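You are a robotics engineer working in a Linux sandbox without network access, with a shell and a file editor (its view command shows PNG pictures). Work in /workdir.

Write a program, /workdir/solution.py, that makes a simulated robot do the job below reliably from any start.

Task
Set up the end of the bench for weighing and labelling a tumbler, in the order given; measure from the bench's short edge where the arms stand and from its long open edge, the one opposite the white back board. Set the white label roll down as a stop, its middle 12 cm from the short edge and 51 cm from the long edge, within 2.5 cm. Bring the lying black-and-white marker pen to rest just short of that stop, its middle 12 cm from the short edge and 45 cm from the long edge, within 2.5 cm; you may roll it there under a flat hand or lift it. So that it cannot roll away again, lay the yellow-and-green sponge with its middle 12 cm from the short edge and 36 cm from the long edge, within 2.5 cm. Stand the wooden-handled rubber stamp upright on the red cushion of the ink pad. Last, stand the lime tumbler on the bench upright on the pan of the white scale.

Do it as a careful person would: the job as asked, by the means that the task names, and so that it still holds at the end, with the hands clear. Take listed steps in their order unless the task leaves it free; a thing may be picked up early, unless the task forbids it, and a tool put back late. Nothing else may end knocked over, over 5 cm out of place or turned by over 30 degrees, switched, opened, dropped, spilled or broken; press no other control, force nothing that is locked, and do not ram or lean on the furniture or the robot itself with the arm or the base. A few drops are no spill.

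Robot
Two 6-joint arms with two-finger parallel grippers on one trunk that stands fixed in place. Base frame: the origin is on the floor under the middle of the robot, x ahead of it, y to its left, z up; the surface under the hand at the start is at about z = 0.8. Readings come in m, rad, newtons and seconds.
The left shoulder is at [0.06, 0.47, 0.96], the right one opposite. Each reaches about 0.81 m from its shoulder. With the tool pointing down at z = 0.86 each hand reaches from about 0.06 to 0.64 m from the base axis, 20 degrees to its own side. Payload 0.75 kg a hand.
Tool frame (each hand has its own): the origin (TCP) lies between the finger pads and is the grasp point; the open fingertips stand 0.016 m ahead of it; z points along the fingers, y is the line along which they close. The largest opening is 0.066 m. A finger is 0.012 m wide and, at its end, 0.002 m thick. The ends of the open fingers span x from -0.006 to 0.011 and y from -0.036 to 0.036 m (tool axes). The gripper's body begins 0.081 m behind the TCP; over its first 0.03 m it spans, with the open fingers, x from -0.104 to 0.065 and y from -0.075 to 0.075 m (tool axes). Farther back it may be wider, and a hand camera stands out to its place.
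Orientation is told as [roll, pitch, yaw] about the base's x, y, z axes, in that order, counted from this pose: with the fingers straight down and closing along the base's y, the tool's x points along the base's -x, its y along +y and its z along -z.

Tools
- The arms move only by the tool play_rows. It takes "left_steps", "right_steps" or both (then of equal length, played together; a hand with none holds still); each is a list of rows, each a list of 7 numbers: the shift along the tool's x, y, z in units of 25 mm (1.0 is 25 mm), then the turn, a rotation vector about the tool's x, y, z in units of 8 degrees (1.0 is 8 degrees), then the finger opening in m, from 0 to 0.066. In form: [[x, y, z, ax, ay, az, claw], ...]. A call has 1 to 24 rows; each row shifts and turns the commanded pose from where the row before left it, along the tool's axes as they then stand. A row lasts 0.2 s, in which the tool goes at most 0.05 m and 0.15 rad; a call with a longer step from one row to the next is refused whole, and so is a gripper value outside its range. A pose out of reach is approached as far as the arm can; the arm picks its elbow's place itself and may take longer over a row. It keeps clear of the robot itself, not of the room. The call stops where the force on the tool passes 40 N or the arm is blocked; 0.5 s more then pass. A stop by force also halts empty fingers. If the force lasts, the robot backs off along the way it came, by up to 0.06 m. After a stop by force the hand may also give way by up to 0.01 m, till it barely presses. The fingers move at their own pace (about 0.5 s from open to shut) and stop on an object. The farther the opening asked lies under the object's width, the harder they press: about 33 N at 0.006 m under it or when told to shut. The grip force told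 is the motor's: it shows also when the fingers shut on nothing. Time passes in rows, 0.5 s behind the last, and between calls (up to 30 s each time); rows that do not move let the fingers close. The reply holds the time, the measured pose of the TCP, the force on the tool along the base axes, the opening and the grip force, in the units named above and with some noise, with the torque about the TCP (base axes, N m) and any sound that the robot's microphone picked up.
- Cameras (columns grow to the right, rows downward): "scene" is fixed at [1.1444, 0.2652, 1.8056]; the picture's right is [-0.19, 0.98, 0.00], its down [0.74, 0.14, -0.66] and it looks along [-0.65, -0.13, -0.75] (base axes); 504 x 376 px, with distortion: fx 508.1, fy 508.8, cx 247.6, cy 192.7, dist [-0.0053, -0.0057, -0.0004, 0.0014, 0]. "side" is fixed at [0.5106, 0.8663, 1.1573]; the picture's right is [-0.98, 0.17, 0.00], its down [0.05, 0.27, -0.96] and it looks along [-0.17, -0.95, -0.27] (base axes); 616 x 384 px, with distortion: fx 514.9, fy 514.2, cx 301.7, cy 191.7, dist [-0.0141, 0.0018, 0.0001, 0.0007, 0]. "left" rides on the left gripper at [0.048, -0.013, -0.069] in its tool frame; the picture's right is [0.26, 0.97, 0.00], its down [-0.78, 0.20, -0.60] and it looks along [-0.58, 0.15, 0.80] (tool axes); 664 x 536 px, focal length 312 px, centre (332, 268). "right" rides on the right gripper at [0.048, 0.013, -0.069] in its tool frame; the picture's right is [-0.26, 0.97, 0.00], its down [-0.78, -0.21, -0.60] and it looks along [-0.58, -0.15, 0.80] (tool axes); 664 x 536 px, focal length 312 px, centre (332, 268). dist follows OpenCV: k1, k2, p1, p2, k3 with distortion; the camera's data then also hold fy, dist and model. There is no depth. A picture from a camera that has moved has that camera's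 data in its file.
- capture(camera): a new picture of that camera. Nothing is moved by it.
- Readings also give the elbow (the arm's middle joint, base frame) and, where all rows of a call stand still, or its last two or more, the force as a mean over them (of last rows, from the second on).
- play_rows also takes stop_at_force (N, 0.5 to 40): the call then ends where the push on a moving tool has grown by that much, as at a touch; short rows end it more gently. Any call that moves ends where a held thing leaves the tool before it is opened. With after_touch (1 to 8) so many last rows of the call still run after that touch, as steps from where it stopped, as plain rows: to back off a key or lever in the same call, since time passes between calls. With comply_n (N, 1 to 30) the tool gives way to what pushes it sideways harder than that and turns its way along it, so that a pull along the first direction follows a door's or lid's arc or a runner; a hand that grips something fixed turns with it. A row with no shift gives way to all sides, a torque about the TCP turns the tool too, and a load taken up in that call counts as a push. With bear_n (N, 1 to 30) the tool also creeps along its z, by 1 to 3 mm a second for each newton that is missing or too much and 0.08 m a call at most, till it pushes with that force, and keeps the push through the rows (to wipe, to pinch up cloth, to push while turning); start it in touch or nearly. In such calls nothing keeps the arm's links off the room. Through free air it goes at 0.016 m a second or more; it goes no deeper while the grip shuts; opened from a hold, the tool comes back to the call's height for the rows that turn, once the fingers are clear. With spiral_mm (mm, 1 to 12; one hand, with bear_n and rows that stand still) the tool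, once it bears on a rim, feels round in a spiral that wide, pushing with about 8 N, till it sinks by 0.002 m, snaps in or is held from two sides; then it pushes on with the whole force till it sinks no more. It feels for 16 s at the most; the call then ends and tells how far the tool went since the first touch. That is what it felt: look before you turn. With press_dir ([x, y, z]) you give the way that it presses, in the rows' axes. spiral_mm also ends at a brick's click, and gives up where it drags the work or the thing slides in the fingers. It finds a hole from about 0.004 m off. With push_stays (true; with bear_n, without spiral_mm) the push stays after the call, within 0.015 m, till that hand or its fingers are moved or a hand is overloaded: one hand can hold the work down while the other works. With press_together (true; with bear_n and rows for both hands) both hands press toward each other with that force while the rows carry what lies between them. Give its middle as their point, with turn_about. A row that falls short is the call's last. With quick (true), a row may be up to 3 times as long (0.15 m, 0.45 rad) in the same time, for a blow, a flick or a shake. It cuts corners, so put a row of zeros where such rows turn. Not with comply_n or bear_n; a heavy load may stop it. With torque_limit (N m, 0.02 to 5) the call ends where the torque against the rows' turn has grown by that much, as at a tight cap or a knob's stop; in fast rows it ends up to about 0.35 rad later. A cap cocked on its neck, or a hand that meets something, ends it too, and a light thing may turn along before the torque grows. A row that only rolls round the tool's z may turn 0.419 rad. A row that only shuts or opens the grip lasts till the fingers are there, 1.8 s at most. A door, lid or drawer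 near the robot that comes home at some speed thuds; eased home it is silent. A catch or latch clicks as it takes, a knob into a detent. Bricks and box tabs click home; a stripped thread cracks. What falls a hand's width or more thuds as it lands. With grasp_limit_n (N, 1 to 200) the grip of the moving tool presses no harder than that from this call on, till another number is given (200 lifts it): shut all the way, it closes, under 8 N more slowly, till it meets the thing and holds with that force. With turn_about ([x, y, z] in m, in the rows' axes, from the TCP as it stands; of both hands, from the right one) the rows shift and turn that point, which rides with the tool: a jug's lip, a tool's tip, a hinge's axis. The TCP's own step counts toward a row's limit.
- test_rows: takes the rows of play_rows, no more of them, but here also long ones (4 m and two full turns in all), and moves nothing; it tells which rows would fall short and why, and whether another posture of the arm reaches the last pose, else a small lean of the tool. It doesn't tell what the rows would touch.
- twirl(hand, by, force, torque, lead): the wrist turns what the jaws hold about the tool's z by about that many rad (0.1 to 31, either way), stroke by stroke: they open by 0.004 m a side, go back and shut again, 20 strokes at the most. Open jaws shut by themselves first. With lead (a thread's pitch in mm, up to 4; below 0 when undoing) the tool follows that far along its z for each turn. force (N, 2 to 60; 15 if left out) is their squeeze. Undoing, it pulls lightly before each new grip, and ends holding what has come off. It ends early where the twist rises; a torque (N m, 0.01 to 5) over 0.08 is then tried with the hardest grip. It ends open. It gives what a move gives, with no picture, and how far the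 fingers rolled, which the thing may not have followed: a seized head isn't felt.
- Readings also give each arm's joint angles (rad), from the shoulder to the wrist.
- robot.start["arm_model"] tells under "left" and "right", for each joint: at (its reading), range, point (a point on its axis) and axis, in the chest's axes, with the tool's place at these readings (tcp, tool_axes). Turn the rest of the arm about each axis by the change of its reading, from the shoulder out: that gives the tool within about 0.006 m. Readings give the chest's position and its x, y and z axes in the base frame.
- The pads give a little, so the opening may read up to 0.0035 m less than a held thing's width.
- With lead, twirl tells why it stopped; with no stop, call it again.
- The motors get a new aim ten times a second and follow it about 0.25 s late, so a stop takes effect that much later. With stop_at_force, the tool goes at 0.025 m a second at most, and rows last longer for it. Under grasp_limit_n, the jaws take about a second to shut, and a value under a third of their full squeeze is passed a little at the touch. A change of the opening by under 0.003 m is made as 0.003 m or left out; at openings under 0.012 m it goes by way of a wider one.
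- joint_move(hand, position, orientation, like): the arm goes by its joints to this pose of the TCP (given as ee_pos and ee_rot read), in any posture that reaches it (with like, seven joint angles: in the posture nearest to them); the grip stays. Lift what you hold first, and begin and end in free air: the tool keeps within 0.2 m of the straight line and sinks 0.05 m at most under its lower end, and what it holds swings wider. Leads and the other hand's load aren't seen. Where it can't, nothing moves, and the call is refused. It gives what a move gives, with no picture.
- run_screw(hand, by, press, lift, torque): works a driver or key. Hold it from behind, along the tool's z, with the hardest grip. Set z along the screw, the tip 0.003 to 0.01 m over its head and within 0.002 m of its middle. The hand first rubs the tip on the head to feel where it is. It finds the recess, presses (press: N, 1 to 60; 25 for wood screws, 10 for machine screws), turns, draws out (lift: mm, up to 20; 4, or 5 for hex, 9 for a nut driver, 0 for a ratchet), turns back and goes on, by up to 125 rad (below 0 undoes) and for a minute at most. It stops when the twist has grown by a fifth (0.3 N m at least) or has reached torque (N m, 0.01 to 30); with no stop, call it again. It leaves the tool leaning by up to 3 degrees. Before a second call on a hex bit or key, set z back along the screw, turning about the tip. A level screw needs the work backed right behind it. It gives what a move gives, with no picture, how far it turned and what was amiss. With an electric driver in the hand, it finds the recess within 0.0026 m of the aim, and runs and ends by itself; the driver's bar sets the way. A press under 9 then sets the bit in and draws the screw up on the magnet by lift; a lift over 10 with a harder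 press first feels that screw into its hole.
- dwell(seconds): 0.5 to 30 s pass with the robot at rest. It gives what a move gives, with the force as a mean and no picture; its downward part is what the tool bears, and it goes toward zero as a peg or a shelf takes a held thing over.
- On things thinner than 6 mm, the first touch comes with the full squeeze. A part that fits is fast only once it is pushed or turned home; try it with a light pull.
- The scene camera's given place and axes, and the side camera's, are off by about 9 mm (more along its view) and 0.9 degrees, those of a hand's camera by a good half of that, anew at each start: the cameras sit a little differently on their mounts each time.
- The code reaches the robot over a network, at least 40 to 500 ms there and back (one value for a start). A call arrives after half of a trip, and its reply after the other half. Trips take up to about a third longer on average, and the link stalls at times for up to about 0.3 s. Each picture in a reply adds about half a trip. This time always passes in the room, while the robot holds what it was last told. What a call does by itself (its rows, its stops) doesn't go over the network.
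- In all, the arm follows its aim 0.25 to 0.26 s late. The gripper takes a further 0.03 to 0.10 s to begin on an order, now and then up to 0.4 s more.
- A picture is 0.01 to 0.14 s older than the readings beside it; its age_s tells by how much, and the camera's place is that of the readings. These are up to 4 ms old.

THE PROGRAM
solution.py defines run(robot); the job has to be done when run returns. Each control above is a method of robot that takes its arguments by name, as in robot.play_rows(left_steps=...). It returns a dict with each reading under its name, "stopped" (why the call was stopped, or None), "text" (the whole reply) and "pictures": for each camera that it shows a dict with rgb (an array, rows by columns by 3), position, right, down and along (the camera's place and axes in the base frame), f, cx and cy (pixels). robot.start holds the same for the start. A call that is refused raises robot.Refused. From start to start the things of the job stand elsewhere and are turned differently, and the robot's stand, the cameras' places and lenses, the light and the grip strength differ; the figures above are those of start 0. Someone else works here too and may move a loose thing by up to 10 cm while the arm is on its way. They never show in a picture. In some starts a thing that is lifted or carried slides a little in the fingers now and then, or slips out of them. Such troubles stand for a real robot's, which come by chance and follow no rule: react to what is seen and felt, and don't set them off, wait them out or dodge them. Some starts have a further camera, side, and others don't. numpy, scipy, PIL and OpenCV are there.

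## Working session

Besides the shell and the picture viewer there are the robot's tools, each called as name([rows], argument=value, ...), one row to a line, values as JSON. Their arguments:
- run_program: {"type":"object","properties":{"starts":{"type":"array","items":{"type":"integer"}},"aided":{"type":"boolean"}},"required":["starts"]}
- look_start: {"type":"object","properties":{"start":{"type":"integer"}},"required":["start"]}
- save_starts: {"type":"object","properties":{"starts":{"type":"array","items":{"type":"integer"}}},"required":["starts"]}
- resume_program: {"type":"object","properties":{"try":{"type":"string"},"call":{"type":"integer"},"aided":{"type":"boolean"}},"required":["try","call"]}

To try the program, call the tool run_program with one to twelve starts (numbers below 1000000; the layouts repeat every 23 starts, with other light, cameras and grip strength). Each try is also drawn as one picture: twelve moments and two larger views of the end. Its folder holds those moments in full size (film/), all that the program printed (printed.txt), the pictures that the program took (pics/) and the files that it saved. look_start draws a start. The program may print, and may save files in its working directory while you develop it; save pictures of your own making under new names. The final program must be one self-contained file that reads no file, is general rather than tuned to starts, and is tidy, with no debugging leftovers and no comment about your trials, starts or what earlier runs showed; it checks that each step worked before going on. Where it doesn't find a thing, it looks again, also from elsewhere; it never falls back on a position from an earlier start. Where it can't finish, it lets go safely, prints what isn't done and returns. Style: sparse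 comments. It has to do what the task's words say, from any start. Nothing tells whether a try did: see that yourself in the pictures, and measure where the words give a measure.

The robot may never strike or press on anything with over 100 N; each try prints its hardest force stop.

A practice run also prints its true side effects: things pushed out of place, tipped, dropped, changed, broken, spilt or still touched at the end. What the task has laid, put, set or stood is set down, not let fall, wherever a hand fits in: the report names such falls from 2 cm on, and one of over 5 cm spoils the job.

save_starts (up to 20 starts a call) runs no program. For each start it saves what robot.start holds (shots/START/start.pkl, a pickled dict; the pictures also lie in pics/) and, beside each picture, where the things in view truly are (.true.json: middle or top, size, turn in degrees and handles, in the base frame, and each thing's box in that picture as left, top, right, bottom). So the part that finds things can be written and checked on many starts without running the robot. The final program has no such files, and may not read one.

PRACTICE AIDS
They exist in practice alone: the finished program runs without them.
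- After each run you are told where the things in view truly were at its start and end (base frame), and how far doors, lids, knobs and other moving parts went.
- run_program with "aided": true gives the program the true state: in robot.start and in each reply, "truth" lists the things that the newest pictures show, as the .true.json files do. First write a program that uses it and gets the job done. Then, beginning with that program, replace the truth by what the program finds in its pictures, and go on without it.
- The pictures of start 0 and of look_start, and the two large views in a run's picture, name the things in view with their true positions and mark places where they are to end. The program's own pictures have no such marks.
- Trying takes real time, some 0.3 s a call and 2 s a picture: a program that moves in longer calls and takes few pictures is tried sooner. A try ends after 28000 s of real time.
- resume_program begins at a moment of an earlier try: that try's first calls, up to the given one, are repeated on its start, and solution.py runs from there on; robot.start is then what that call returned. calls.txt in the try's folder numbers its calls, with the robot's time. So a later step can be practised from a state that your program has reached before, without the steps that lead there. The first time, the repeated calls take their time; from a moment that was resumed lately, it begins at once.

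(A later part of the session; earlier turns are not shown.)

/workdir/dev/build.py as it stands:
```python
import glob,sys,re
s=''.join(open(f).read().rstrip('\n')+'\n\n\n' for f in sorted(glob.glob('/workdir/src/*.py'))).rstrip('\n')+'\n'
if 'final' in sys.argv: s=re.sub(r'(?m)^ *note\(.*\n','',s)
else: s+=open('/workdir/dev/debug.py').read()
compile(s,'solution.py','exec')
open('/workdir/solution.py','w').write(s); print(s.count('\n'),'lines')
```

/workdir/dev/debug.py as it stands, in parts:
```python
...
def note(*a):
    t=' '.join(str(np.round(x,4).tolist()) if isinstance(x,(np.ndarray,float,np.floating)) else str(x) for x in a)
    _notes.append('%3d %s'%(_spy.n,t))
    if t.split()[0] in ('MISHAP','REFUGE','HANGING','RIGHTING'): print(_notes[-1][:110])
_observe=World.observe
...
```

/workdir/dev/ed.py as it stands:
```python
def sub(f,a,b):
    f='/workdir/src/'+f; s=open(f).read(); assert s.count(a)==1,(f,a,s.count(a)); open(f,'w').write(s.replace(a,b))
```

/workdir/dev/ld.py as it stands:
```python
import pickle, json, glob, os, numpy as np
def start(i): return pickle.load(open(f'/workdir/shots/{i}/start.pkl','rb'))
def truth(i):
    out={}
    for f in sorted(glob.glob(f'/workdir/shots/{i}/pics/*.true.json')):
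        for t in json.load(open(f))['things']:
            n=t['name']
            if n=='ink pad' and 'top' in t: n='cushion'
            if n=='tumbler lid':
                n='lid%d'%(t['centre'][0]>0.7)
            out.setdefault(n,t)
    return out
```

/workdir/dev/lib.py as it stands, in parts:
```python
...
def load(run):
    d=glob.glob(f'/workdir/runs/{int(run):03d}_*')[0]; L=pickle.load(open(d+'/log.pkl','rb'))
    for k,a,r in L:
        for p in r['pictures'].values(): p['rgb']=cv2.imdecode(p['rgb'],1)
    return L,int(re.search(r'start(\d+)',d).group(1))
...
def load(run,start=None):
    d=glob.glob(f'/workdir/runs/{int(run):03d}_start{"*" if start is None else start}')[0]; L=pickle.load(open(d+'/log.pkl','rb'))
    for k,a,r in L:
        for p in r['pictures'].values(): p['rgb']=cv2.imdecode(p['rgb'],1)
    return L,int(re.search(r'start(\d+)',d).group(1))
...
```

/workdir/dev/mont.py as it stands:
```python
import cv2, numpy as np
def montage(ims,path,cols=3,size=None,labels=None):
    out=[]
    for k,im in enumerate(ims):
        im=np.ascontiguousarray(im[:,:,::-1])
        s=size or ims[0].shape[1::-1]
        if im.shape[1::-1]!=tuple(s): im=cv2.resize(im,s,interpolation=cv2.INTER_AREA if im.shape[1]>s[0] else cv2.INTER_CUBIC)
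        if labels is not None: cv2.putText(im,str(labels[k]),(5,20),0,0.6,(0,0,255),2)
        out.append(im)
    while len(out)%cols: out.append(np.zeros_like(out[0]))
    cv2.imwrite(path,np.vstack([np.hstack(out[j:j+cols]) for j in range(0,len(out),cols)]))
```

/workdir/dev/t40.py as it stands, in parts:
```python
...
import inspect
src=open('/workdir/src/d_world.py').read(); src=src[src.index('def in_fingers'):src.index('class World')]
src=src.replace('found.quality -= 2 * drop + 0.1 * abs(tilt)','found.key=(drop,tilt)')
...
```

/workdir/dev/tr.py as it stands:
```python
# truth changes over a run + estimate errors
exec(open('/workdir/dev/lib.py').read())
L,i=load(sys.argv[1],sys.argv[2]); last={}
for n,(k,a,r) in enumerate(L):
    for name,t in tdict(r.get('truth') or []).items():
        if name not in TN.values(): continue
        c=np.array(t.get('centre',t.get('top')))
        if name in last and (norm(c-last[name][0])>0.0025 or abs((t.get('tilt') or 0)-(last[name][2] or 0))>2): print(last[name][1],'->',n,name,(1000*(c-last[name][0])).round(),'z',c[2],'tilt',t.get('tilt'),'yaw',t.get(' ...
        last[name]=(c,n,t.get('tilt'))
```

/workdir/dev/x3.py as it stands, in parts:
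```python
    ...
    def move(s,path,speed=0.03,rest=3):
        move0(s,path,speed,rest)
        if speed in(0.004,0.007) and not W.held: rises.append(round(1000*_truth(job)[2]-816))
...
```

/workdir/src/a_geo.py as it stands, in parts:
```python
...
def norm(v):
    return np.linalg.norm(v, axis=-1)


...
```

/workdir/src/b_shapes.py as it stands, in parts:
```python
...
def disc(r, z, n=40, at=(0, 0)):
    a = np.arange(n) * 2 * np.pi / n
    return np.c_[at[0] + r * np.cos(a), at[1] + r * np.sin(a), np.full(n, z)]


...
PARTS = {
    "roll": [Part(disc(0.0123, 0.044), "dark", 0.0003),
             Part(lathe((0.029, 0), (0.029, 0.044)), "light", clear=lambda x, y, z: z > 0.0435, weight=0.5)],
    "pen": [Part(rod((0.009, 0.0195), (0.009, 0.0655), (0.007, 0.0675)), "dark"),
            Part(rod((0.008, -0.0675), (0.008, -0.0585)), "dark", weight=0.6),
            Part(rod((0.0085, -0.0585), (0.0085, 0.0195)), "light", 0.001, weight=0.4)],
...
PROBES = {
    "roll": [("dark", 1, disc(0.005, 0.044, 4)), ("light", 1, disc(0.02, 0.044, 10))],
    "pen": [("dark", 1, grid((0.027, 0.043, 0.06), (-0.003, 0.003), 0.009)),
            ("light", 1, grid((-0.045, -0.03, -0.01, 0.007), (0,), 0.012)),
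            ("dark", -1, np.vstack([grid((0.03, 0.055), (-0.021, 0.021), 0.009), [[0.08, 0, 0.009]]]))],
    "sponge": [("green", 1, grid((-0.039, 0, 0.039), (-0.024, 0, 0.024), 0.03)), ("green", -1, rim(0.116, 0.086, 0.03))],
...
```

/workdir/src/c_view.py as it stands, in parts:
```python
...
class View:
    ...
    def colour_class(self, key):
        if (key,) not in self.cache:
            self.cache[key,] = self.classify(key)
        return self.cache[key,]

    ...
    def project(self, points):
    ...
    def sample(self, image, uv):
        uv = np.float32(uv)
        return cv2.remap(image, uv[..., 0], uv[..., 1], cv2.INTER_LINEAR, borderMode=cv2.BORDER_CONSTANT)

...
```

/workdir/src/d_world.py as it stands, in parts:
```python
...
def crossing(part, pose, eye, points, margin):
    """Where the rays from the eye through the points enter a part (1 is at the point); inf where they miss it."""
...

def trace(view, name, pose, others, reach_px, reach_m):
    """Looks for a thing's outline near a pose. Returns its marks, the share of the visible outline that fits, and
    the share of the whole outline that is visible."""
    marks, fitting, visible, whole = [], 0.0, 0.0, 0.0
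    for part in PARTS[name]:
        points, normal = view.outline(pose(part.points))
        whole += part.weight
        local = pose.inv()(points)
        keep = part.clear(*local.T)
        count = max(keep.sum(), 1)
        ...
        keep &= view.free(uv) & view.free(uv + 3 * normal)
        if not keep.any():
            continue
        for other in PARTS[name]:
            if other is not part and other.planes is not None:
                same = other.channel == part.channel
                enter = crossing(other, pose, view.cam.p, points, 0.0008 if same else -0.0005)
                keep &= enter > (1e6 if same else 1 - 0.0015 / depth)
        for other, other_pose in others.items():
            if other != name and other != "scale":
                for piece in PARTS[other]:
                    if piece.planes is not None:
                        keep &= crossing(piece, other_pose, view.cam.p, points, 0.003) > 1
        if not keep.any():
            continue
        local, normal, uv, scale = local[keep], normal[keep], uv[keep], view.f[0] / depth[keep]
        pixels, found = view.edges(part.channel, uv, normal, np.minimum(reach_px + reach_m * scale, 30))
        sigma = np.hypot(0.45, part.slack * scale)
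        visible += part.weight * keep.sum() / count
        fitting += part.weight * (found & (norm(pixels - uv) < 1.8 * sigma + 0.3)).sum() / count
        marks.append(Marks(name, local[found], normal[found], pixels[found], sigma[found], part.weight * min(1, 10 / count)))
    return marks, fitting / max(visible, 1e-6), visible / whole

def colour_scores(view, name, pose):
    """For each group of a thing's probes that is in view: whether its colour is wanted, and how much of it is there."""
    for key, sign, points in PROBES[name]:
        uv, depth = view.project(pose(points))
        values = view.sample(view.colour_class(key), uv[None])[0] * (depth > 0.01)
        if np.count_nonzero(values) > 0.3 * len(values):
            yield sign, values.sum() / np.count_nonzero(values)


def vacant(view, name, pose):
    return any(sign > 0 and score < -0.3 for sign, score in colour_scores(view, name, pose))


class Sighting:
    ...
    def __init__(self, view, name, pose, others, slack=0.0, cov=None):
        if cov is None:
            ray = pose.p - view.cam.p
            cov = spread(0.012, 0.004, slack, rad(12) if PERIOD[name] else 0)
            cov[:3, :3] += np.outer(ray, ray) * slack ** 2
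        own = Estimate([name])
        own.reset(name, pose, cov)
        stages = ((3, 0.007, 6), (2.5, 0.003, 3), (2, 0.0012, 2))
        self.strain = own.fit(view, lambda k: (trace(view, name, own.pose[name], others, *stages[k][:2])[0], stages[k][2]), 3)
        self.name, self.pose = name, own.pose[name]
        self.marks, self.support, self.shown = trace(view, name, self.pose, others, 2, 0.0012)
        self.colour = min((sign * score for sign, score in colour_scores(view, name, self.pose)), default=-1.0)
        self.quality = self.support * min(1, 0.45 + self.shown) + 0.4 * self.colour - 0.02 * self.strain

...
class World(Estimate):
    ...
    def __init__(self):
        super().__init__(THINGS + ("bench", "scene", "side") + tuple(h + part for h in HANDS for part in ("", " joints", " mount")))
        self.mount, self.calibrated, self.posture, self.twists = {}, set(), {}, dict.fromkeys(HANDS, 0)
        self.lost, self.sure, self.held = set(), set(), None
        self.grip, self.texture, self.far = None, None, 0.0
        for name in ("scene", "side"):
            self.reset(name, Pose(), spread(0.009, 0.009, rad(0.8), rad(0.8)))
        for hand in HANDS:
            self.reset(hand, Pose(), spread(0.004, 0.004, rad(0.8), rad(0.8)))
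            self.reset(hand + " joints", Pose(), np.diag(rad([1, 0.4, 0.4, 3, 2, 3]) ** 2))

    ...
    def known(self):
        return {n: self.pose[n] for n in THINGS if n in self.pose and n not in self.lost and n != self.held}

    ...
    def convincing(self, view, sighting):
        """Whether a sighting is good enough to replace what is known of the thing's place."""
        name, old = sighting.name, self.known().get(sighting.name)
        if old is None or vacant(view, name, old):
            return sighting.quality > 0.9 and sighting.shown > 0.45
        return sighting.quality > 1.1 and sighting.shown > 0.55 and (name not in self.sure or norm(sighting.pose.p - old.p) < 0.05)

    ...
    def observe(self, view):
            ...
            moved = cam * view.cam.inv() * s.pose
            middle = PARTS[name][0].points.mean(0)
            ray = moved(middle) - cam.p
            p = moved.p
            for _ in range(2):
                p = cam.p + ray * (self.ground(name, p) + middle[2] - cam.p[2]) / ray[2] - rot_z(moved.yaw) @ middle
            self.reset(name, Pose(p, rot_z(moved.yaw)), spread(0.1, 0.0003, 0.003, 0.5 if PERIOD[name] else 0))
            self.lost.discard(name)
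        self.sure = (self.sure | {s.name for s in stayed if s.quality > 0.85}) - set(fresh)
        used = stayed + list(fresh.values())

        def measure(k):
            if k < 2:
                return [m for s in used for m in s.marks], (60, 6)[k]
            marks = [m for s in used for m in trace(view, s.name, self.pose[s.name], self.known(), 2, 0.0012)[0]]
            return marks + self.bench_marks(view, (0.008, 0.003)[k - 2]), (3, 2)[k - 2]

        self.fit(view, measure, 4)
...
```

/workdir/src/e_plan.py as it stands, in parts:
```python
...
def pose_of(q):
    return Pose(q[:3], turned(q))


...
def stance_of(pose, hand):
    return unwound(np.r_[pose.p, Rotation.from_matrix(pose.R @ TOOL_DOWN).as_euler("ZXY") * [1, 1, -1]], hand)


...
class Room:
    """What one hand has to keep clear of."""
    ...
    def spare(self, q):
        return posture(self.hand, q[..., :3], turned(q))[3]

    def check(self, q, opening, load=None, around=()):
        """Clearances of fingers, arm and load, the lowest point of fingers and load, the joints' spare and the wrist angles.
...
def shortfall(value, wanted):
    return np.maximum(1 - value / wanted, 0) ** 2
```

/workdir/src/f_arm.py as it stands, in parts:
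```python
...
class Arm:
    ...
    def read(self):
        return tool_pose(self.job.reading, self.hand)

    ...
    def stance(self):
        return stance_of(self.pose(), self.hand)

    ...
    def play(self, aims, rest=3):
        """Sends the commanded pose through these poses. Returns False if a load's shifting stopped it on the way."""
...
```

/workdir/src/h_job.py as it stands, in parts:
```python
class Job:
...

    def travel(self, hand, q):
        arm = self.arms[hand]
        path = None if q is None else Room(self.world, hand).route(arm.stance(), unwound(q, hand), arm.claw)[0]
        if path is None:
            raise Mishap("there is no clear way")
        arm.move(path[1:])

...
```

View /workdir/dev/a.png

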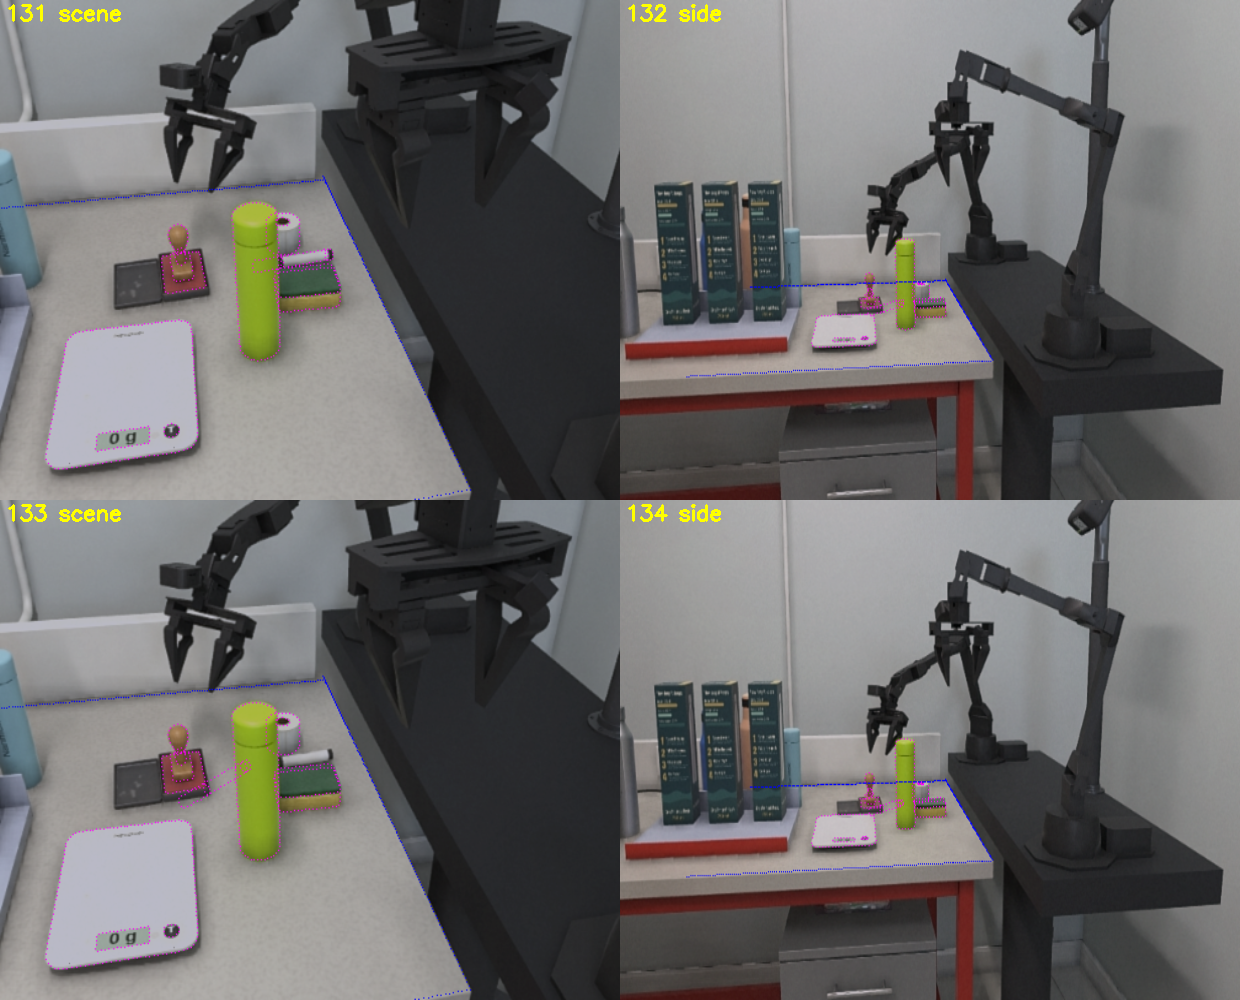

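```bash
cd /workdir && export OMP_NUM_THREADS=1 OPENBLAS_NUM_THREADS=1 && for s in 88 112 113 116 111; do echo == $s; grep -h "stirred\|held\|REFUGE\|STOPPED\|MISHAP\| set \|PLAN\|load" runs/031_start$s/notes.txt | grep -B4 -A4 "REFUGE\|MISHAP" | grep -v "stirred False\|^--" | cut -c1-105; done | head -120; python dev/tr.py 31 112 | grep -v "pen\|sponge" | head -50
```

```text
== 88
 23   stirred 16.1473 31993
 23   load 1.0131 0.8636 0.8889 0.4604 0.133
 23   held 0.0565 22.0 [1.3, 0.1, 15.4] [0.3, -0.2, -0.0]
 23   REFUGE True [0.0, 0.0, -8.8, 0.2, 0.1, 0.0]
 24   set [0.9696, 0.1347, -0.3003, -2.5385, 7.9403, -0.0662]
 31 PLAN roll right  [30.0, 0.0, -0.0]
 41   stirred 1.3955 32892
148   stirred 4.6695 97633
148   load 1.142 0.9565 0.3833 1.0 0.356
148   held 0.0548 22.3 [17.4, 0.2, 13.1] [0.2, -0.4, -0.2]
148   REFUGE True [0.0, -0.0, -3.6, -0.0, -0.3, 0.0]
149   set [-1.3656, 0.1532, -0.4064, -3.0287, 14.9599, -7.7843]
156 PLAN tumbler right  [15.0, 0.0, 50.0]
169   stirred 0.001 100445
== 112
 21   stirred 15.4539 32516
 21   load 0.9295 0.79 0.9009 0.4764 0.9532
 21   held 0.0562 33.0 [0.7, 0.1, 20.8] [-0.1, -0.3, -0.0]
 21   REFUGE True [0.0, 0.0, -4.8, -0.3, -0.2, 0.0]
 22   set [0.4747, 0.2806, -0.2882, -2.142, -0.5818, -0.7802]
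 29 PLAN roll right  [75.0, 0.0, -0.0]
 39   stirred 0.2918 32555
 39   held 0.0564 33.0 [0.0, 0.0, -0.0] [0.0, 0.0, 0.0]
 41   stirred 15.0453 32555
 41   load 0.9338 0.8073 0.9316 0.5715 1.9088
 41   held 0.0564 33.1 [5.8, 0.2, 28.7] [-0.0, -0.6, -0.0]
 41   REFUGE True [0.0, 0.0, -1.0, -0.5, 0.1, -0.0]
 42   set [-0.9859, 0.2693, -0.3815, -8.1785, 5.8568, 0.8489]
 49 PLAN roll right  [77.0, 0.0, -0.0]
 59   stirred 0.2296 32228
122   STOPPED stopped in row 5 (right hand): the held thing left the tool; the commanded pose is now the 
124   STOPPED stopped in row 1 (right hand): the held thing left the tool; the commanded pose is now the 
126   STOPPED stopped in row 5 (right hand): the held thing left the tool; the commanded pose is now the 
128   held 0.0464 5.9 [0.0, -0.0, -0.0] [0.0, 0.0, 0.0]
128   REFUGE False [-1.5, -0.4, 2.5, 0.4, -0.1, 0.1]
129   STOPPED stopped in row 5 (right hand): the held thing left the tool; the commanded pose is now the 
132   set [-1.6719, -0.6887, 6.1346, -2.7196, 8.1548, -5.0656]
139 MISHAP the load does not sit still in the fingers
141 PLAN stamp right  [-36.0, 0.0, 36.0]
154   stirred 0.0197 20308
154   held 0.0298 33.1 [-0.0, -0.0, -0.0] [0.0, 0.0, 0.0]
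== 113
136   stirred 5.7803 89061
136   load 1.1174 1.0 0.3833 0.8333 0.8609
136   held 0.0531 32.9 [15.8, 0.3, 13.1] [-0.0, -0.0, 0.1]
136   REFUGE True [0.0, -0.0, -1.4, 0.1, -0.6, 0.0]
137   set [-2.3667, -1.2951, -0.3561, -8.2692, 12.4966, -2.2608]
144 PLAN tumbler right  [15.0, 0.0, 50.0]
154   stirred 0.0217 87652
156   held 0.0531 33.5 [0.0, 0.0, -0.0] [0.0, 0.0, 0.0]
158   stirred 10.1463 87520
158   load 1.095 0.9091 0.3667 1.0 0.7707
158   held 0.0529 32.5 [16.4, 0.4, 11.0] [-0.3, 0.6, 0.4]
158   REFUGE False [66.0, -7.4, 0.2, -0.4, -0.6, -0.0]
161   stirred 0.0 71023
161   held 0.0529 33.1 [-0.0, 0.0, 0.0] [0.0, 0.0, 0.0]
164   stirred 0.0211 71023
164   held 0.0529 32.6 [-0.0, 0.0, 0.0] [0.0, 0.0, 0.0]
== 116
 22   stirred 16.8214 37167
 22   load 0.9798 0.8661 0.9106 0.4227 1.1698
 22   held 0.0565 28.0 [1.2, -0.0, 20.9] [0.6, -0.0, 0.0]
 22   REFUGE True [0.0, 0.0, -2.8, 0.1, -0.4, -0.0]
 23   set [-1.0604, 0.6943, -0.8727, 3.5607, 6.6711, 0.6768]
 30 PLAN roll right  [45.0, 0.0, -0.0]
 43   stirred 0.5264 35715
== 111
 54   set [1.006, 2.0719, -0.5223, 7.4131, 2.2182, 4.9327]
 61 PLAN sponge left  [0.0, 0.0, 38.0]
 74   STOPPED stopped in row 3 (left hand): the held thing left the tool; the commanded pose is now the m
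 78   held 0.0465 5.9 [-0.0, 0.0, -0.0] [0.0, 0.0, 0.0]
 78   REFUGE True [0.0, 0.0, -26.4, 0.1, 0.1, -0.0]
 80   set [-0.5353, 0.7399, 2.7403, 1.6881, 2.6155, 6.6234]
 89 PLAN sponge left  [-0.0, -0.0, 38.0]
100   STOPPED stopped in row 3 (left hand): the held thing left the tool; the commanded pose is now the m
104   held 0.0467 5.7 [0.0, 0.0, 0.0] [0.0, 0.0, 0.0]
19 -> 20 label roll [1. 0. 4.] z 0.826 tilt 0 yaw 138.0
21 -> 22 label roll [-1.  1. -4.] z 0.822 tilt 0 yaw 138.0
37 -> 38 label roll [ 0.  0. 27.] z 0.849 tilt 0 yaw 138.0
39 -> 40 label roll [ 30.  52. -27.] z 0.822 tilt 0 yaw 137.0
57 -> 58 label roll [ 0.  0. 25.] z 0.847 tilt 0 yaw 137.0
59 -> 60 label roll [34. 53.  3.] z 0.85 tilt 1 yaw 136.0
62 -> 63 label roll [ -1.   0. -15.] z 0.835 tilt 0 yaw 135.0
63 -> 64 label roll [ 1.  0. -3.] z 0.832 tilt 0 yaw 135.0
64 -> 65 label roll [  0.   0. -10.] z 0.822 tilt 0 yaw 135.0
93 -> 94 label roll [ 0. -4.  0.] z 0.822 tilt 0 yaw 136.0
152 -> 153 rubber stamp [-1.  1. 26.] z 0.865 tilt 0 yaw -78.0
154 -> 155 rubber stamp [145.  57.   5.] z 0.87 tilt 1 yaw -82.0
157 -> 158 rubber stamp [-3. -3. -5.] z 0.865 tilt 1 yaw -83.0
159 -> 160 rubber stamp [  0.   1. -11.] z 0.853 tilt 0 yaw -82.0
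175 -> 176 lime travel tumbler [ 0.  0. 23.] z 0.92 tilt 1 yaw 129.0
177 -> 178 lime travel tumbler [32. 10. 11.] z 0.931 tilt 0 yaw 141.0
179 -> 180 lime travel tumbler [51.  8. -3.] z 0.928 tilt 0 yaw 147.0
181 -> 182 lime travel tumbler [41.  4.  4.] z 0.932 tilt 0 yaw 150.0
183 -> 184 lime travel tumbler [56.  3.  0.] z 0.932 tilt 0 yaw 150.0
185 -> 186 lime travel tumbler [29.  1.  0.] z 0.932 tilt 0 yaw 149.0
188 -> 189 lime travel tumbler [ 1. -1. -5.] z 0.927 tilt 0 yaw 149.0
189 -> 190 lime travel tumbler [  1.   1. -12.] z 0.915 tilt 0 yaw 149.0
```

```bash
cd /workdir && export OMP_NUM_THREADS=1 OPENBLAS_NUM_THREADS=1 && awk '$1>=108 && $1<=141' runs/031_start112/notes.txt | cut -c1-175 | sed 's/the commanded pose is now the measured one//'; python dev/tr.py 31 112 | grep "sponge"; python - <<'E'
exec(open('/workdir/dev/lib.py').read())
L,i=load(31,112)
for n in range(118,141):
    k,a,r=L[n]
    if k!='capture': print(n,k,len(list(a.values())[0]) if k=='play_rows' else '',list(a.values())[0][-1][-1] if k=='play_rows' else '',r['right_ee_pos'],r['right_opening'],r['right_gripper_force'],(r['stopped'] or '')[:60])
E
```

```text
108   STOPPED stopped in row 3 (right hand): the held thing left the tool;  0.0464 6.2
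110   gripped 0.0464 6.2 [-0.3835, -1.0905, -1.4675, 2.3247, 1.6471, -0.3139]
111     move 0.01 miss [0.4, -0.4, 1.3, -0.3, 0.1, -0.2]
112   look right   [0, 7, 6] [-1.7, -3.4, 3.9]
112   held 0.0464 6.2 [0.0, -0.0, -0.0] [0.0, 0.0, 0.0]
113     move 0.02 miss [-1.1, 0.4, -0.3, 0.1, -0.1, 0.0]
114   look scene ro1.3 st1.3 pa1.4 tu1.4 sc1.3
115   look right   [-1, 11, 3] [-1.2, -2.2, 5.5]
115   held 0.0464 5.9 [0.0, -0.0, -0.0] [0.0, 0.0, 0.0]
116     move 0.008 miss [0.5, 0.8, -0.9, 0.1, 0.1, 0.2]
117     move 0.012 miss [0.6, 0.6, 1.3, 0.3, -0.1, -0.1]
118   STOPPED stopped in row 10 (right hand): the held thing left the tool;  0.0456 6.7
120   STOPPED stopped in row 5 (right hand): the held thing left the tool;  0.044 7.9
122   STOPPED stopped in row 5 (right hand): the held thing left the tool;  0.044 7.8
124   STOPPED stopped in row 1 (right hand): the held thing left the tool;  0.0464 6.2
126   STOPPED stopped in row 5 (right hand): the held thing left the tool;  0.0456 7.2
128   look right sc0.9  [-1, 11, 5] [-1.6, -1.6, 5.5]
128   held 0.0464 5.9 [0.0, -0.0, -0.0] [0.0, 0.0, 0.0]
128   REFUGE False [-1.5, -0.4, 2.5, 0.4, -0.1, 0.1]
129   STOPPED stopped in row 5 (right hand): the held thing left the tool;  0.0456 7.3
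131     move 0.004 miss [-0.7, -0.4, -1.4, -0.0, 0.3, -0.1]
132     move 0.004 miss [-1.7, -0.7, -4.9, -0.2, 0.5, -0.3]
132   set [-1.6719, -0.6887, 6.1346, -2.7196, 8.1548, -5.0656]
135     move 0.012 miss [1.0, 0.5, 4.5, 0.4, -0.4, -0.3]
136     move 0.015 miss [-0.8, 0.2, -0.7, -0.1, 0.1, 0.3]
137   look right pe0.8 sp1.4 st0.8 tu1.4 sc1.2  [-1, 8, 5] [-1.6, -2.2, 5.3]
138     move 0.015 miss [-0.4, 0.8, 2.0, 0.0, 0.2, -0.2]
139   look right pe0.9 sp1.3 st1.2 tu1.4 sc1.2  [0, 7, 5] [-1.7, -2.5, 5.2]
139 MISHAP the load does not sit still in the fingers
140   look scene ro1.4 pe1.3 sp1.4 st1.3 pa1.4 tu1.4 sc1.3
141   look side pe1.1 st1.3 pa1.4 tu1.4 sc1.4
141 PLACED sponge [1.5395, -1.3352, -0.3447]
141    option stamp right [-111.0, 0.0, 24.0] 37.0 [0.0, 0.0, 0.0] 3.3149 0.9174
141    option stamp right [-36.0, 0.0, 36.0] -38.0 [0.0, 0.0, 0.0] 3.486 0.6364
141 PLAN stamp right  [-36.0, 0.0, 36.0]
104 -> 105 sponge [0. 3. 0.] z 0.816 tilt None yaw None
110 -> 111 sponge [ 0.  1. 27.] z 0.844 tilt None yaw None
112 -> 113 sponge [ -94. -161.    2.] z 0.846 tilt None yaw None
115 -> 116 sponge [ -2.   0. -15.] z 0.831 tilt None yaw None
116 -> 117 sponge [ 0.  0. -4.] z 0.827 tilt None yaw None
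117 -> 118 sponge [  1.   2. -11.] z 0.816 tilt None yaw None
118 play_rows 10 0.045 [0.3553, -0.1205, 0.8203] 0.0456 6.7 stopped in row 10 (right hand): the held thing left the tool
119 dwell   [0.3552, -0.1205, 0.8204] 0.0464 6.6 
120 play_rows 5 0.045 [0.3551, -0.1214, 0.8198] 0.044 7.9 stopped in row 5 (right hand): the held thing left the tool;
121 dwell   [0.3554, -0.1209, 0.8201] 0.0464 5.7 
122 play_rows 5 0.045 [0.3555, -0.121, 0.8196] 0.044 7.8 stopped in row 5 (right hand): the held thing left the tool;
123 dwell   [0.3555, -0.1209, 0.8197] 0.0464 6.0 
124 play_rows 5 0.045 [0.3555, -0.1209, 0.8199] 0.0464 6.2 stopped in row 1 (right hand): the held thing left the tool;
125 dwell   [0.3555, -0.1209, 0.8198] 0.0464 6.0 
126 play_rows 5 0.045 [0.3553, -0.1213, 0.8194] 0.0456 7.2 stopped in row 5 (right hand): the held thing left the tool;
127 dwell   [0.3556, -0.121, 0.8198] 0.0464 5.9 
129 play_rows 5 0.045 [0.3564, -0.1208, 0.8179] 0.0456 7.3 stopped in row 5 (right hand): the held thing left the tool;
130 dwell   [0.3564, -0.1206, 0.8182] 0.0456 7.1 
131 play_rows 5 0.045 [0.3564, -0.1207, 0.8177] 0.0458 6.6 
132 play_rows 6 0.045 [0.3575, -0.1205, 0.8162] 0.046 8.9 
133 play_rows 2 0.045 [0.3575, -0.1206, 0.8165] 0.0458 7.5 
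134 play_rows 3 0.066 [0.3574, -0.1205, 0.8166] 0.066 0.1 
135 play_rows 21 0.066 [0.3591, -0.1267, 0.856] 0.066 0.0 
136 play_rows 10 0.066 [0.357, -0.1194, 0.8693] 0.066 0.0 
138 play_rows 6 0.066 [0.3569, -0.1179, 0.8941] 0.066 0.1 
```

```bash
cd /workdir && export OMP_NUM_THREADS=1 OPENBLAS_NUM_THREADS=1 && python - <<'E'
exec(open('dev/ed.py').read())
sub('h_job.py','''    def travel(self, hand, q):
        arm = self.arms[hand]
''','''    def draw_in(self, hand):
        """If the arm is at the limit of its reach, shifts the hand, without turning it, to where the joints have room."""
        arm, room = self.arms[hand], Room(self.world, hand)
        read = stance_of(arm.read(), hand)
        if room.spare(read) < -0.1:
            steps = np.pad(np.vstack([disc(r, z, 16) for r in (0.02, 0.035, 0.05, 0.065) for z in (-0.015, 0, 0.015)]), ((0, 0), (0, 3)))
            gap = np.min([room.check(arm.stance() + share * steps, arm.claw)[:3] for share in (0.5, 1)], (0, 1))
            costs = 10 * shortfall(gap, 0.04) + 3 * shortfall(room.spare(read + steps), 0.25) + 10 * norm(steps)
            note("DRAW_IN", hand, steps[costs.argmin()], gap[costs.argmin()])
            arm.move(arm.stance() + steps[costs.argmin()], 0.012)

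    def travel(self, hand, q):
        arm = self.arms[hand]
        self.draw_in(hand)
''')
sub('d_world.py','''def colour_scores(view, name, pose):
    """For each group of a thing's probes that is in view: whether its colour is wanted, and how much of it is there."""
    for key, sign, points in PROBES[name]:
        uv, depth = view.project(pose(points))
        values = view.sample(view.colour_class(key), uv[None])[0] * (depth > 0.01)
        if np.count_nonzero(values) > 0.3 * len(values):
            yield sign, values.sum() / np.count_nonzero(values)


def vacant(view, name, pose):
    return any(sign > 0 and score < -0.3 for sign, score in colour_scores(view, name, pose))
''','''def colour_scores(view, name, pose, others):
    """For each group of a thing's probes that is in view: whether its colour is wanted, and how much of it is there."""
    for key, sign, points in PROBES[name]:
        uv, depth = view.project(pose(points))
        values = view.sample(view.colour_class(key), uv[None])[0] * (depth > 0.01) * unhidden(view, name, pose(points), others)
        if np.count_nonzero(values) > 0.3 * len(values):
            yield sign, values.sum() / np.count_nonzero(values)


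def vacant(view, name, pose, others):
    return any(sign > 0 and score < -0.3 for sign, score in colour_scores(view, name, pose, others))
''')
sub('d_world.py','''def trace(view, name, pose, others, reach_px, reach_m):
''','''def unhidden(view, name, points, others):
    """Which points of a thing are not behind one of the others."""
    keep = np.ones(len(points), bool)
    for other, pose in others.items():
        for part in PARTS[other] if other not in (name, "scale") else ():
            if part.planes is not None:
                keep &= crossing(part, pose, view.cam.p, points, 0.003) > 1
    return keep


def trace(view, name, pose, others, reach_px, reach_m):
''')
sub('d_world.py','''        for other, other_pose in others.items():
            if other != name and other != "scale":
                for piece in PARTS[other]:
                    if piece.planes is not None:
                        keep &= crossing(piece, other_pose, view.cam.p, points, 0.003) > 1
''','''        keep &= unhidden(view, name, points, others)
''')
sub('d_world.py','''colour_scores(view, name, self.pose)), default''','''colour_scores(view, name, self.pose, {})), default''')
sub('d_world.py','''vacant(view, name, old):''','''vacant(view, name, old, self.known()):''')
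sub('d_world.py','''        self.lost, self.sure, self.held = set(), set(), None
''','''        self.lost, self.sure, self.finder, self.held = set(), set(), {}, None
''')
sub('d_world.py','''        self.sure = (self.sure | {s.name for s in stayed if s.quality > 0.85}) - set(fresh)
''','''        # A fixed camera would only repeat its own mistake, so another one has to confirm what it finds.
        confirmed = {s.name for s in stayed if s.quality > 0.85 and (hand or self.finder.get(s.name) != view.name)}
        self.finder = {n: camera for n, camera in self.finder.items() if n not in confirmed} | dict.fromkeys(fresh, view.name)
        self.sure = (self.sure | confirmed) - set(fresh)
''')
E
sed -i "s/'MISHAP','REFUGE'/'MISHAP','DRAW_IN','FIND','REFUGE'/" dev/debug.py; python dev/build.py
```

```text
1821 lines
```

resume_program(try="031_start117", call=5, aided=true)

```text
start 117: the program ran to its end; ended at 39 s after 14 calls; force stops 1, the hardest at 40 N; side effects: none; picture: runs/032_start117/film.png
truly, at the start (base frame, m): label roll middle [0.305, -0.409, 0.822], turned 64.0 degrees; marker pen middle [0.301, -0.127, 0.809], turned 0.0 degrees; sponge middle [0.457, 0.06, 0.816]; rubber stamp middle [0.507, -0.362, 0.839], turned 84.0 degrees; ink pad top [0.597, -0.386, 0.814], turned -79.0 degrees; lime travel tumbler middle [0.52, -0.164, 0.897], turned -175.0 degrees; kitchen scale pan top [0.677, -0.148, 0.818], turned 180.0 degrees; tumbler lid middle [0.52, -0.164, 0.985], turned -175.0 degrees; kitchen scale tare button middle [0.622, -0.044, 0.819], slid to -0.0 (shut 0.0, open 0.002); ink pad middle [0.633, -0.379, 0.808], turned -79.0 degrees
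truly, at the end (base frame, m): label roll middle [0.305, -0.409, 0.822], turned 64.0 degrees; marker pen middle [0.301, -0.127, 0.809], turned 0.0 degrees; sponge middle [0.457, 0.06, 0.816]; rubber stamp middle [0.507, -0.362, 0.839], turned 84.0 degrees; ink pad top [0.597, -0.386, 0.814], turned -79.0 degrees; lime travel tumbler middle [0.52, -0.164, 0.897], turned -175.0 degrees; kitchen scale pan top [0.677, -0.148, 0.818], turned 180.0 degrees; tumbler lid middle [0.52, -0.164, 0.985], turned -175.0 degrees
truly, parts that move: kitchen scale tare button slides from 0 (shut) to 2 (open) mm: -0 at the start, -0 to -0 on the way, -0 at the end
  6 DRAW_IN left [-0.0191, 0.0462, -0.015, 0.0, 0.0, 0.0] 0.18440000712871552
  8 DRAW_IN left [-0.0191, 0.0462, -0.015, 0.0, 0.0, 0.0] 0.18440000712871552
 10 DRAW_IN left [-0.0191, 0.0462, -0.015, 0.0, 0.0, 0.0] 0.18440000712871552
Stopped: a pose is out of reach
 12 DRAW_IN left [-0.0191, 0.0462, -0.015, 0.0, 0.0, 0.0] 0.18359999358654022
Not done: set the label roll down as a stop; bring the pen to rest short of it; lay the sponge before the pen; stand the stamp on the ink pad's cushion; stand the tumbler on the scale
calls 14 pictures 6 cpu 4
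```

```bash
cd /workdir && export OMP_NUM_THREADS=1 OPENBLAS_NUM_THREADS=1 && python - <<'E'
exec(open('/workdir/dev/lib.py').read())
L,i=load(32,117)
for n,(k,a,r) in enumerate(L):
    if k=='play_rows':
        print(n,list(a)[0],r['left_ee_pos'],r['left_joint angles'],[l for l in r['text'].split('\n') if 'reach' in l])
print(np.round(L[7][1]['left_steps'],2))
E
```

```text
3 right_steps [0.3223, 0.0247, 1.0474] [1.089, 0.946, 0.0, 0.072, -0.162, 2.204, 1.185] []
5 right_steps [0.3222, 0.0246, 1.0467] [1.089, 0.946, 0.0, 0.073, -0.162, 2.204, 1.185] []
7 left_steps [0.3222, 0.0245, 1.0465] [1.089, 0.946, 0.0, 0.075, -0.162, 2.204, 1.185] ['left hand out of reach, approached as far as the arm can: row 1 (row 1: joint 3, 5 at its end (1 is at the shoulder); short by 0.01 m and 0.017 rad)']
9 left_steps [0.3221, 0.0244, 1.0463] [1.089, 0.948, 0.0, 0.075, -0.162, 2.203, 1.185] ['left hand out of reach, approached as far as the arm can: row 1 (row 1: joint 3, 5 at its end (1 is at the shoulder); short by 0.011 m and 0.017 rad)']
11 left_steps [0.3221, 0.0243, 1.0462] [1.091, 0.948, 0.0, 0.075, -0.162, 2.203, 1.185] ['left hand out of reach, approached as far as the arm can: row 1 (row 1: joint 3, 5 at its end (1 is at the shoulder); short by 0.011 m and 0.017 rad)']
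12 left_steps [0.3225, 0.0233, 1.0396] [1.091, 0.916, 0.0, 0.166, -0.159, 2.164, 1.19] ['left hand out of reach, approached as far as the arm can: row 2 (row 2: the arm is stretched; short by 0.021 m and 0.017 rad)']
13 left_steps [0.3001, 0.071, 1.033] [1.082, 0.457, 0.0, 1.025, -0.127, 1.758, 1.264] []
14 left_steps [0.3251, 0.4212, 1.1351] [0.124, -0.232, 0.0, 1.573, 0.082, 1.861, -1.166] []
[[ 0.01  0.28 -0.24  0.09 -0.03 -0.02  0.07]
 [ 0.09  0.32  0.15 -0.01  0.01 -0.02  0.07]
 [ 0.1   0.31  0.15 -0.01  0.01 -0.03  0.07]
 [ 0.09  0.31  0.15 -0.01  0.01 -0.02  0.07]
 [ 0.09  0.31  0.15 -0.01  0.   -0.02  0.07]
 [ 0.07  0.24  0.11 -0.01  0.   -0.01  0.07]
 [ 0.04  0.16  0.07 -0.    0.   -0.01  0.07]
 [ 0.02  0.08  0.04 -0.    0.   -0.01  0.07]
 [ 0.    0.    0.    0.    0.   -0.    0.07]
 [ 0.    0.    0.    0.    0.   -0.    0.07]
 [ 0.    0.    0.    0.    0.    0.    0.07]]
```

```bash
cd /workdir && python - <<'E'
exec(open('dev/ed.py').read())
sub('h_job.py','''            arm.move(arm.stance() + steps[costs.argmin()], 0.012)
''','''            arm.play([pose_of(read + share * steps[costs.argmin()]) for share in (0.35, 0.7, 0.9, 1)])
''')
E
python dev/build.py
```

```text
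1821 lines
```

resume_program(try="031_start117", call=5, aided=true)

```text
start 117: the program ran to its end; ended at 37 s after 15 calls; force stops 2, the hardest at 40 N; side effects: none; picture: runs/033_start117/film.png
truly, at the start (base frame, m): label roll middle [0.305, -0.409, 0.822], turned 64.0 degrees; marker pen middle [0.301, -0.127, 0.809], turned 0.0 degrees; sponge middle [0.457, 0.06, 0.816]; rubber stamp middle [0.507, -0.362, 0.839], turned 84.0 degrees; ink pad top [0.597, -0.386, 0.814], turned -79.0 degrees; lime travel tumbler middle [0.52, -0.164, 0.897], turned -175.0 degrees; kitchen scale pan top [0.677, -0.148, 0.818], turned 180.0 degrees; tumbler lid middle [0.52, -0.164, 0.985], turned -175.0 degrees; kitchen scale tare button middle [0.622, -0.044, 0.819], slid to -0.0 (shut 0.0, open 0.002); ink pad middle [0.633, -0.379, 0.808], turned -79.0 degrees
truly, at the end (base frame, m): label roll middle [0.305, -0.409, 0.822], turned 64.0 degrees; marker pen middle [0.301, -0.127, 0.809], turned 0.0 degrees; sponge middle [0.457, 0.06, 0.816]; rubber stamp middle [0.507, -0.362, 0.839], turned 84.0 degrees; ink pad top [0.597, -0.386, 0.814], turned -79.0 degrees; lime travel tumbler middle [0.52, -0.164, 0.897], turned -175.0 degrees; kitchen scale pan top [0.677, -0.148, 0.818], turned 180.0 degrees; tumbler lid middle [0.52, -0.164, 0.985], turned -175.0 degrees; kitchen scale tare button middle [0.622, -0.044, 0.819], slid to -0.0 (shut 0.0, open 0.002); kitchen scale middle [0.677, -0.13, 0.809], turned 180.0 degrees
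truly, parts that move: kitchen scale tare button slides from 0 (shut) to 2 (open) mm: -0 at the start, -0 to -0 on the way, -0 at the end
  6 DRAW_IN left [-0.0191, 0.0462, -0.015, 0.0, 0.0, 0.0] 0.18449999392032623
  8 DRAW_IN left [-0.0191, 0.0462, -0.015, 0.0, 0.0, 0.0] 0.18449999392032623
 10 DRAW_IN left [-0.0191, 0.0462, -0.015, 0.0, 0.0, 0.0] 0.18440000712871552
Stopped: a pose is out of reach
 12 DRAW_IN left [-0.0191, 0.0462, -0.015, 0.0, 0.0, 0.0] 0.1835000067949295
Not done: set the label roll down as a stop; bring the pen to rest short of it; lay the sponge before the pen; stand the stamp on the ink pad's cushion; stand the tumbler on the scale
calls 15 pictures 6 cpu 5
```

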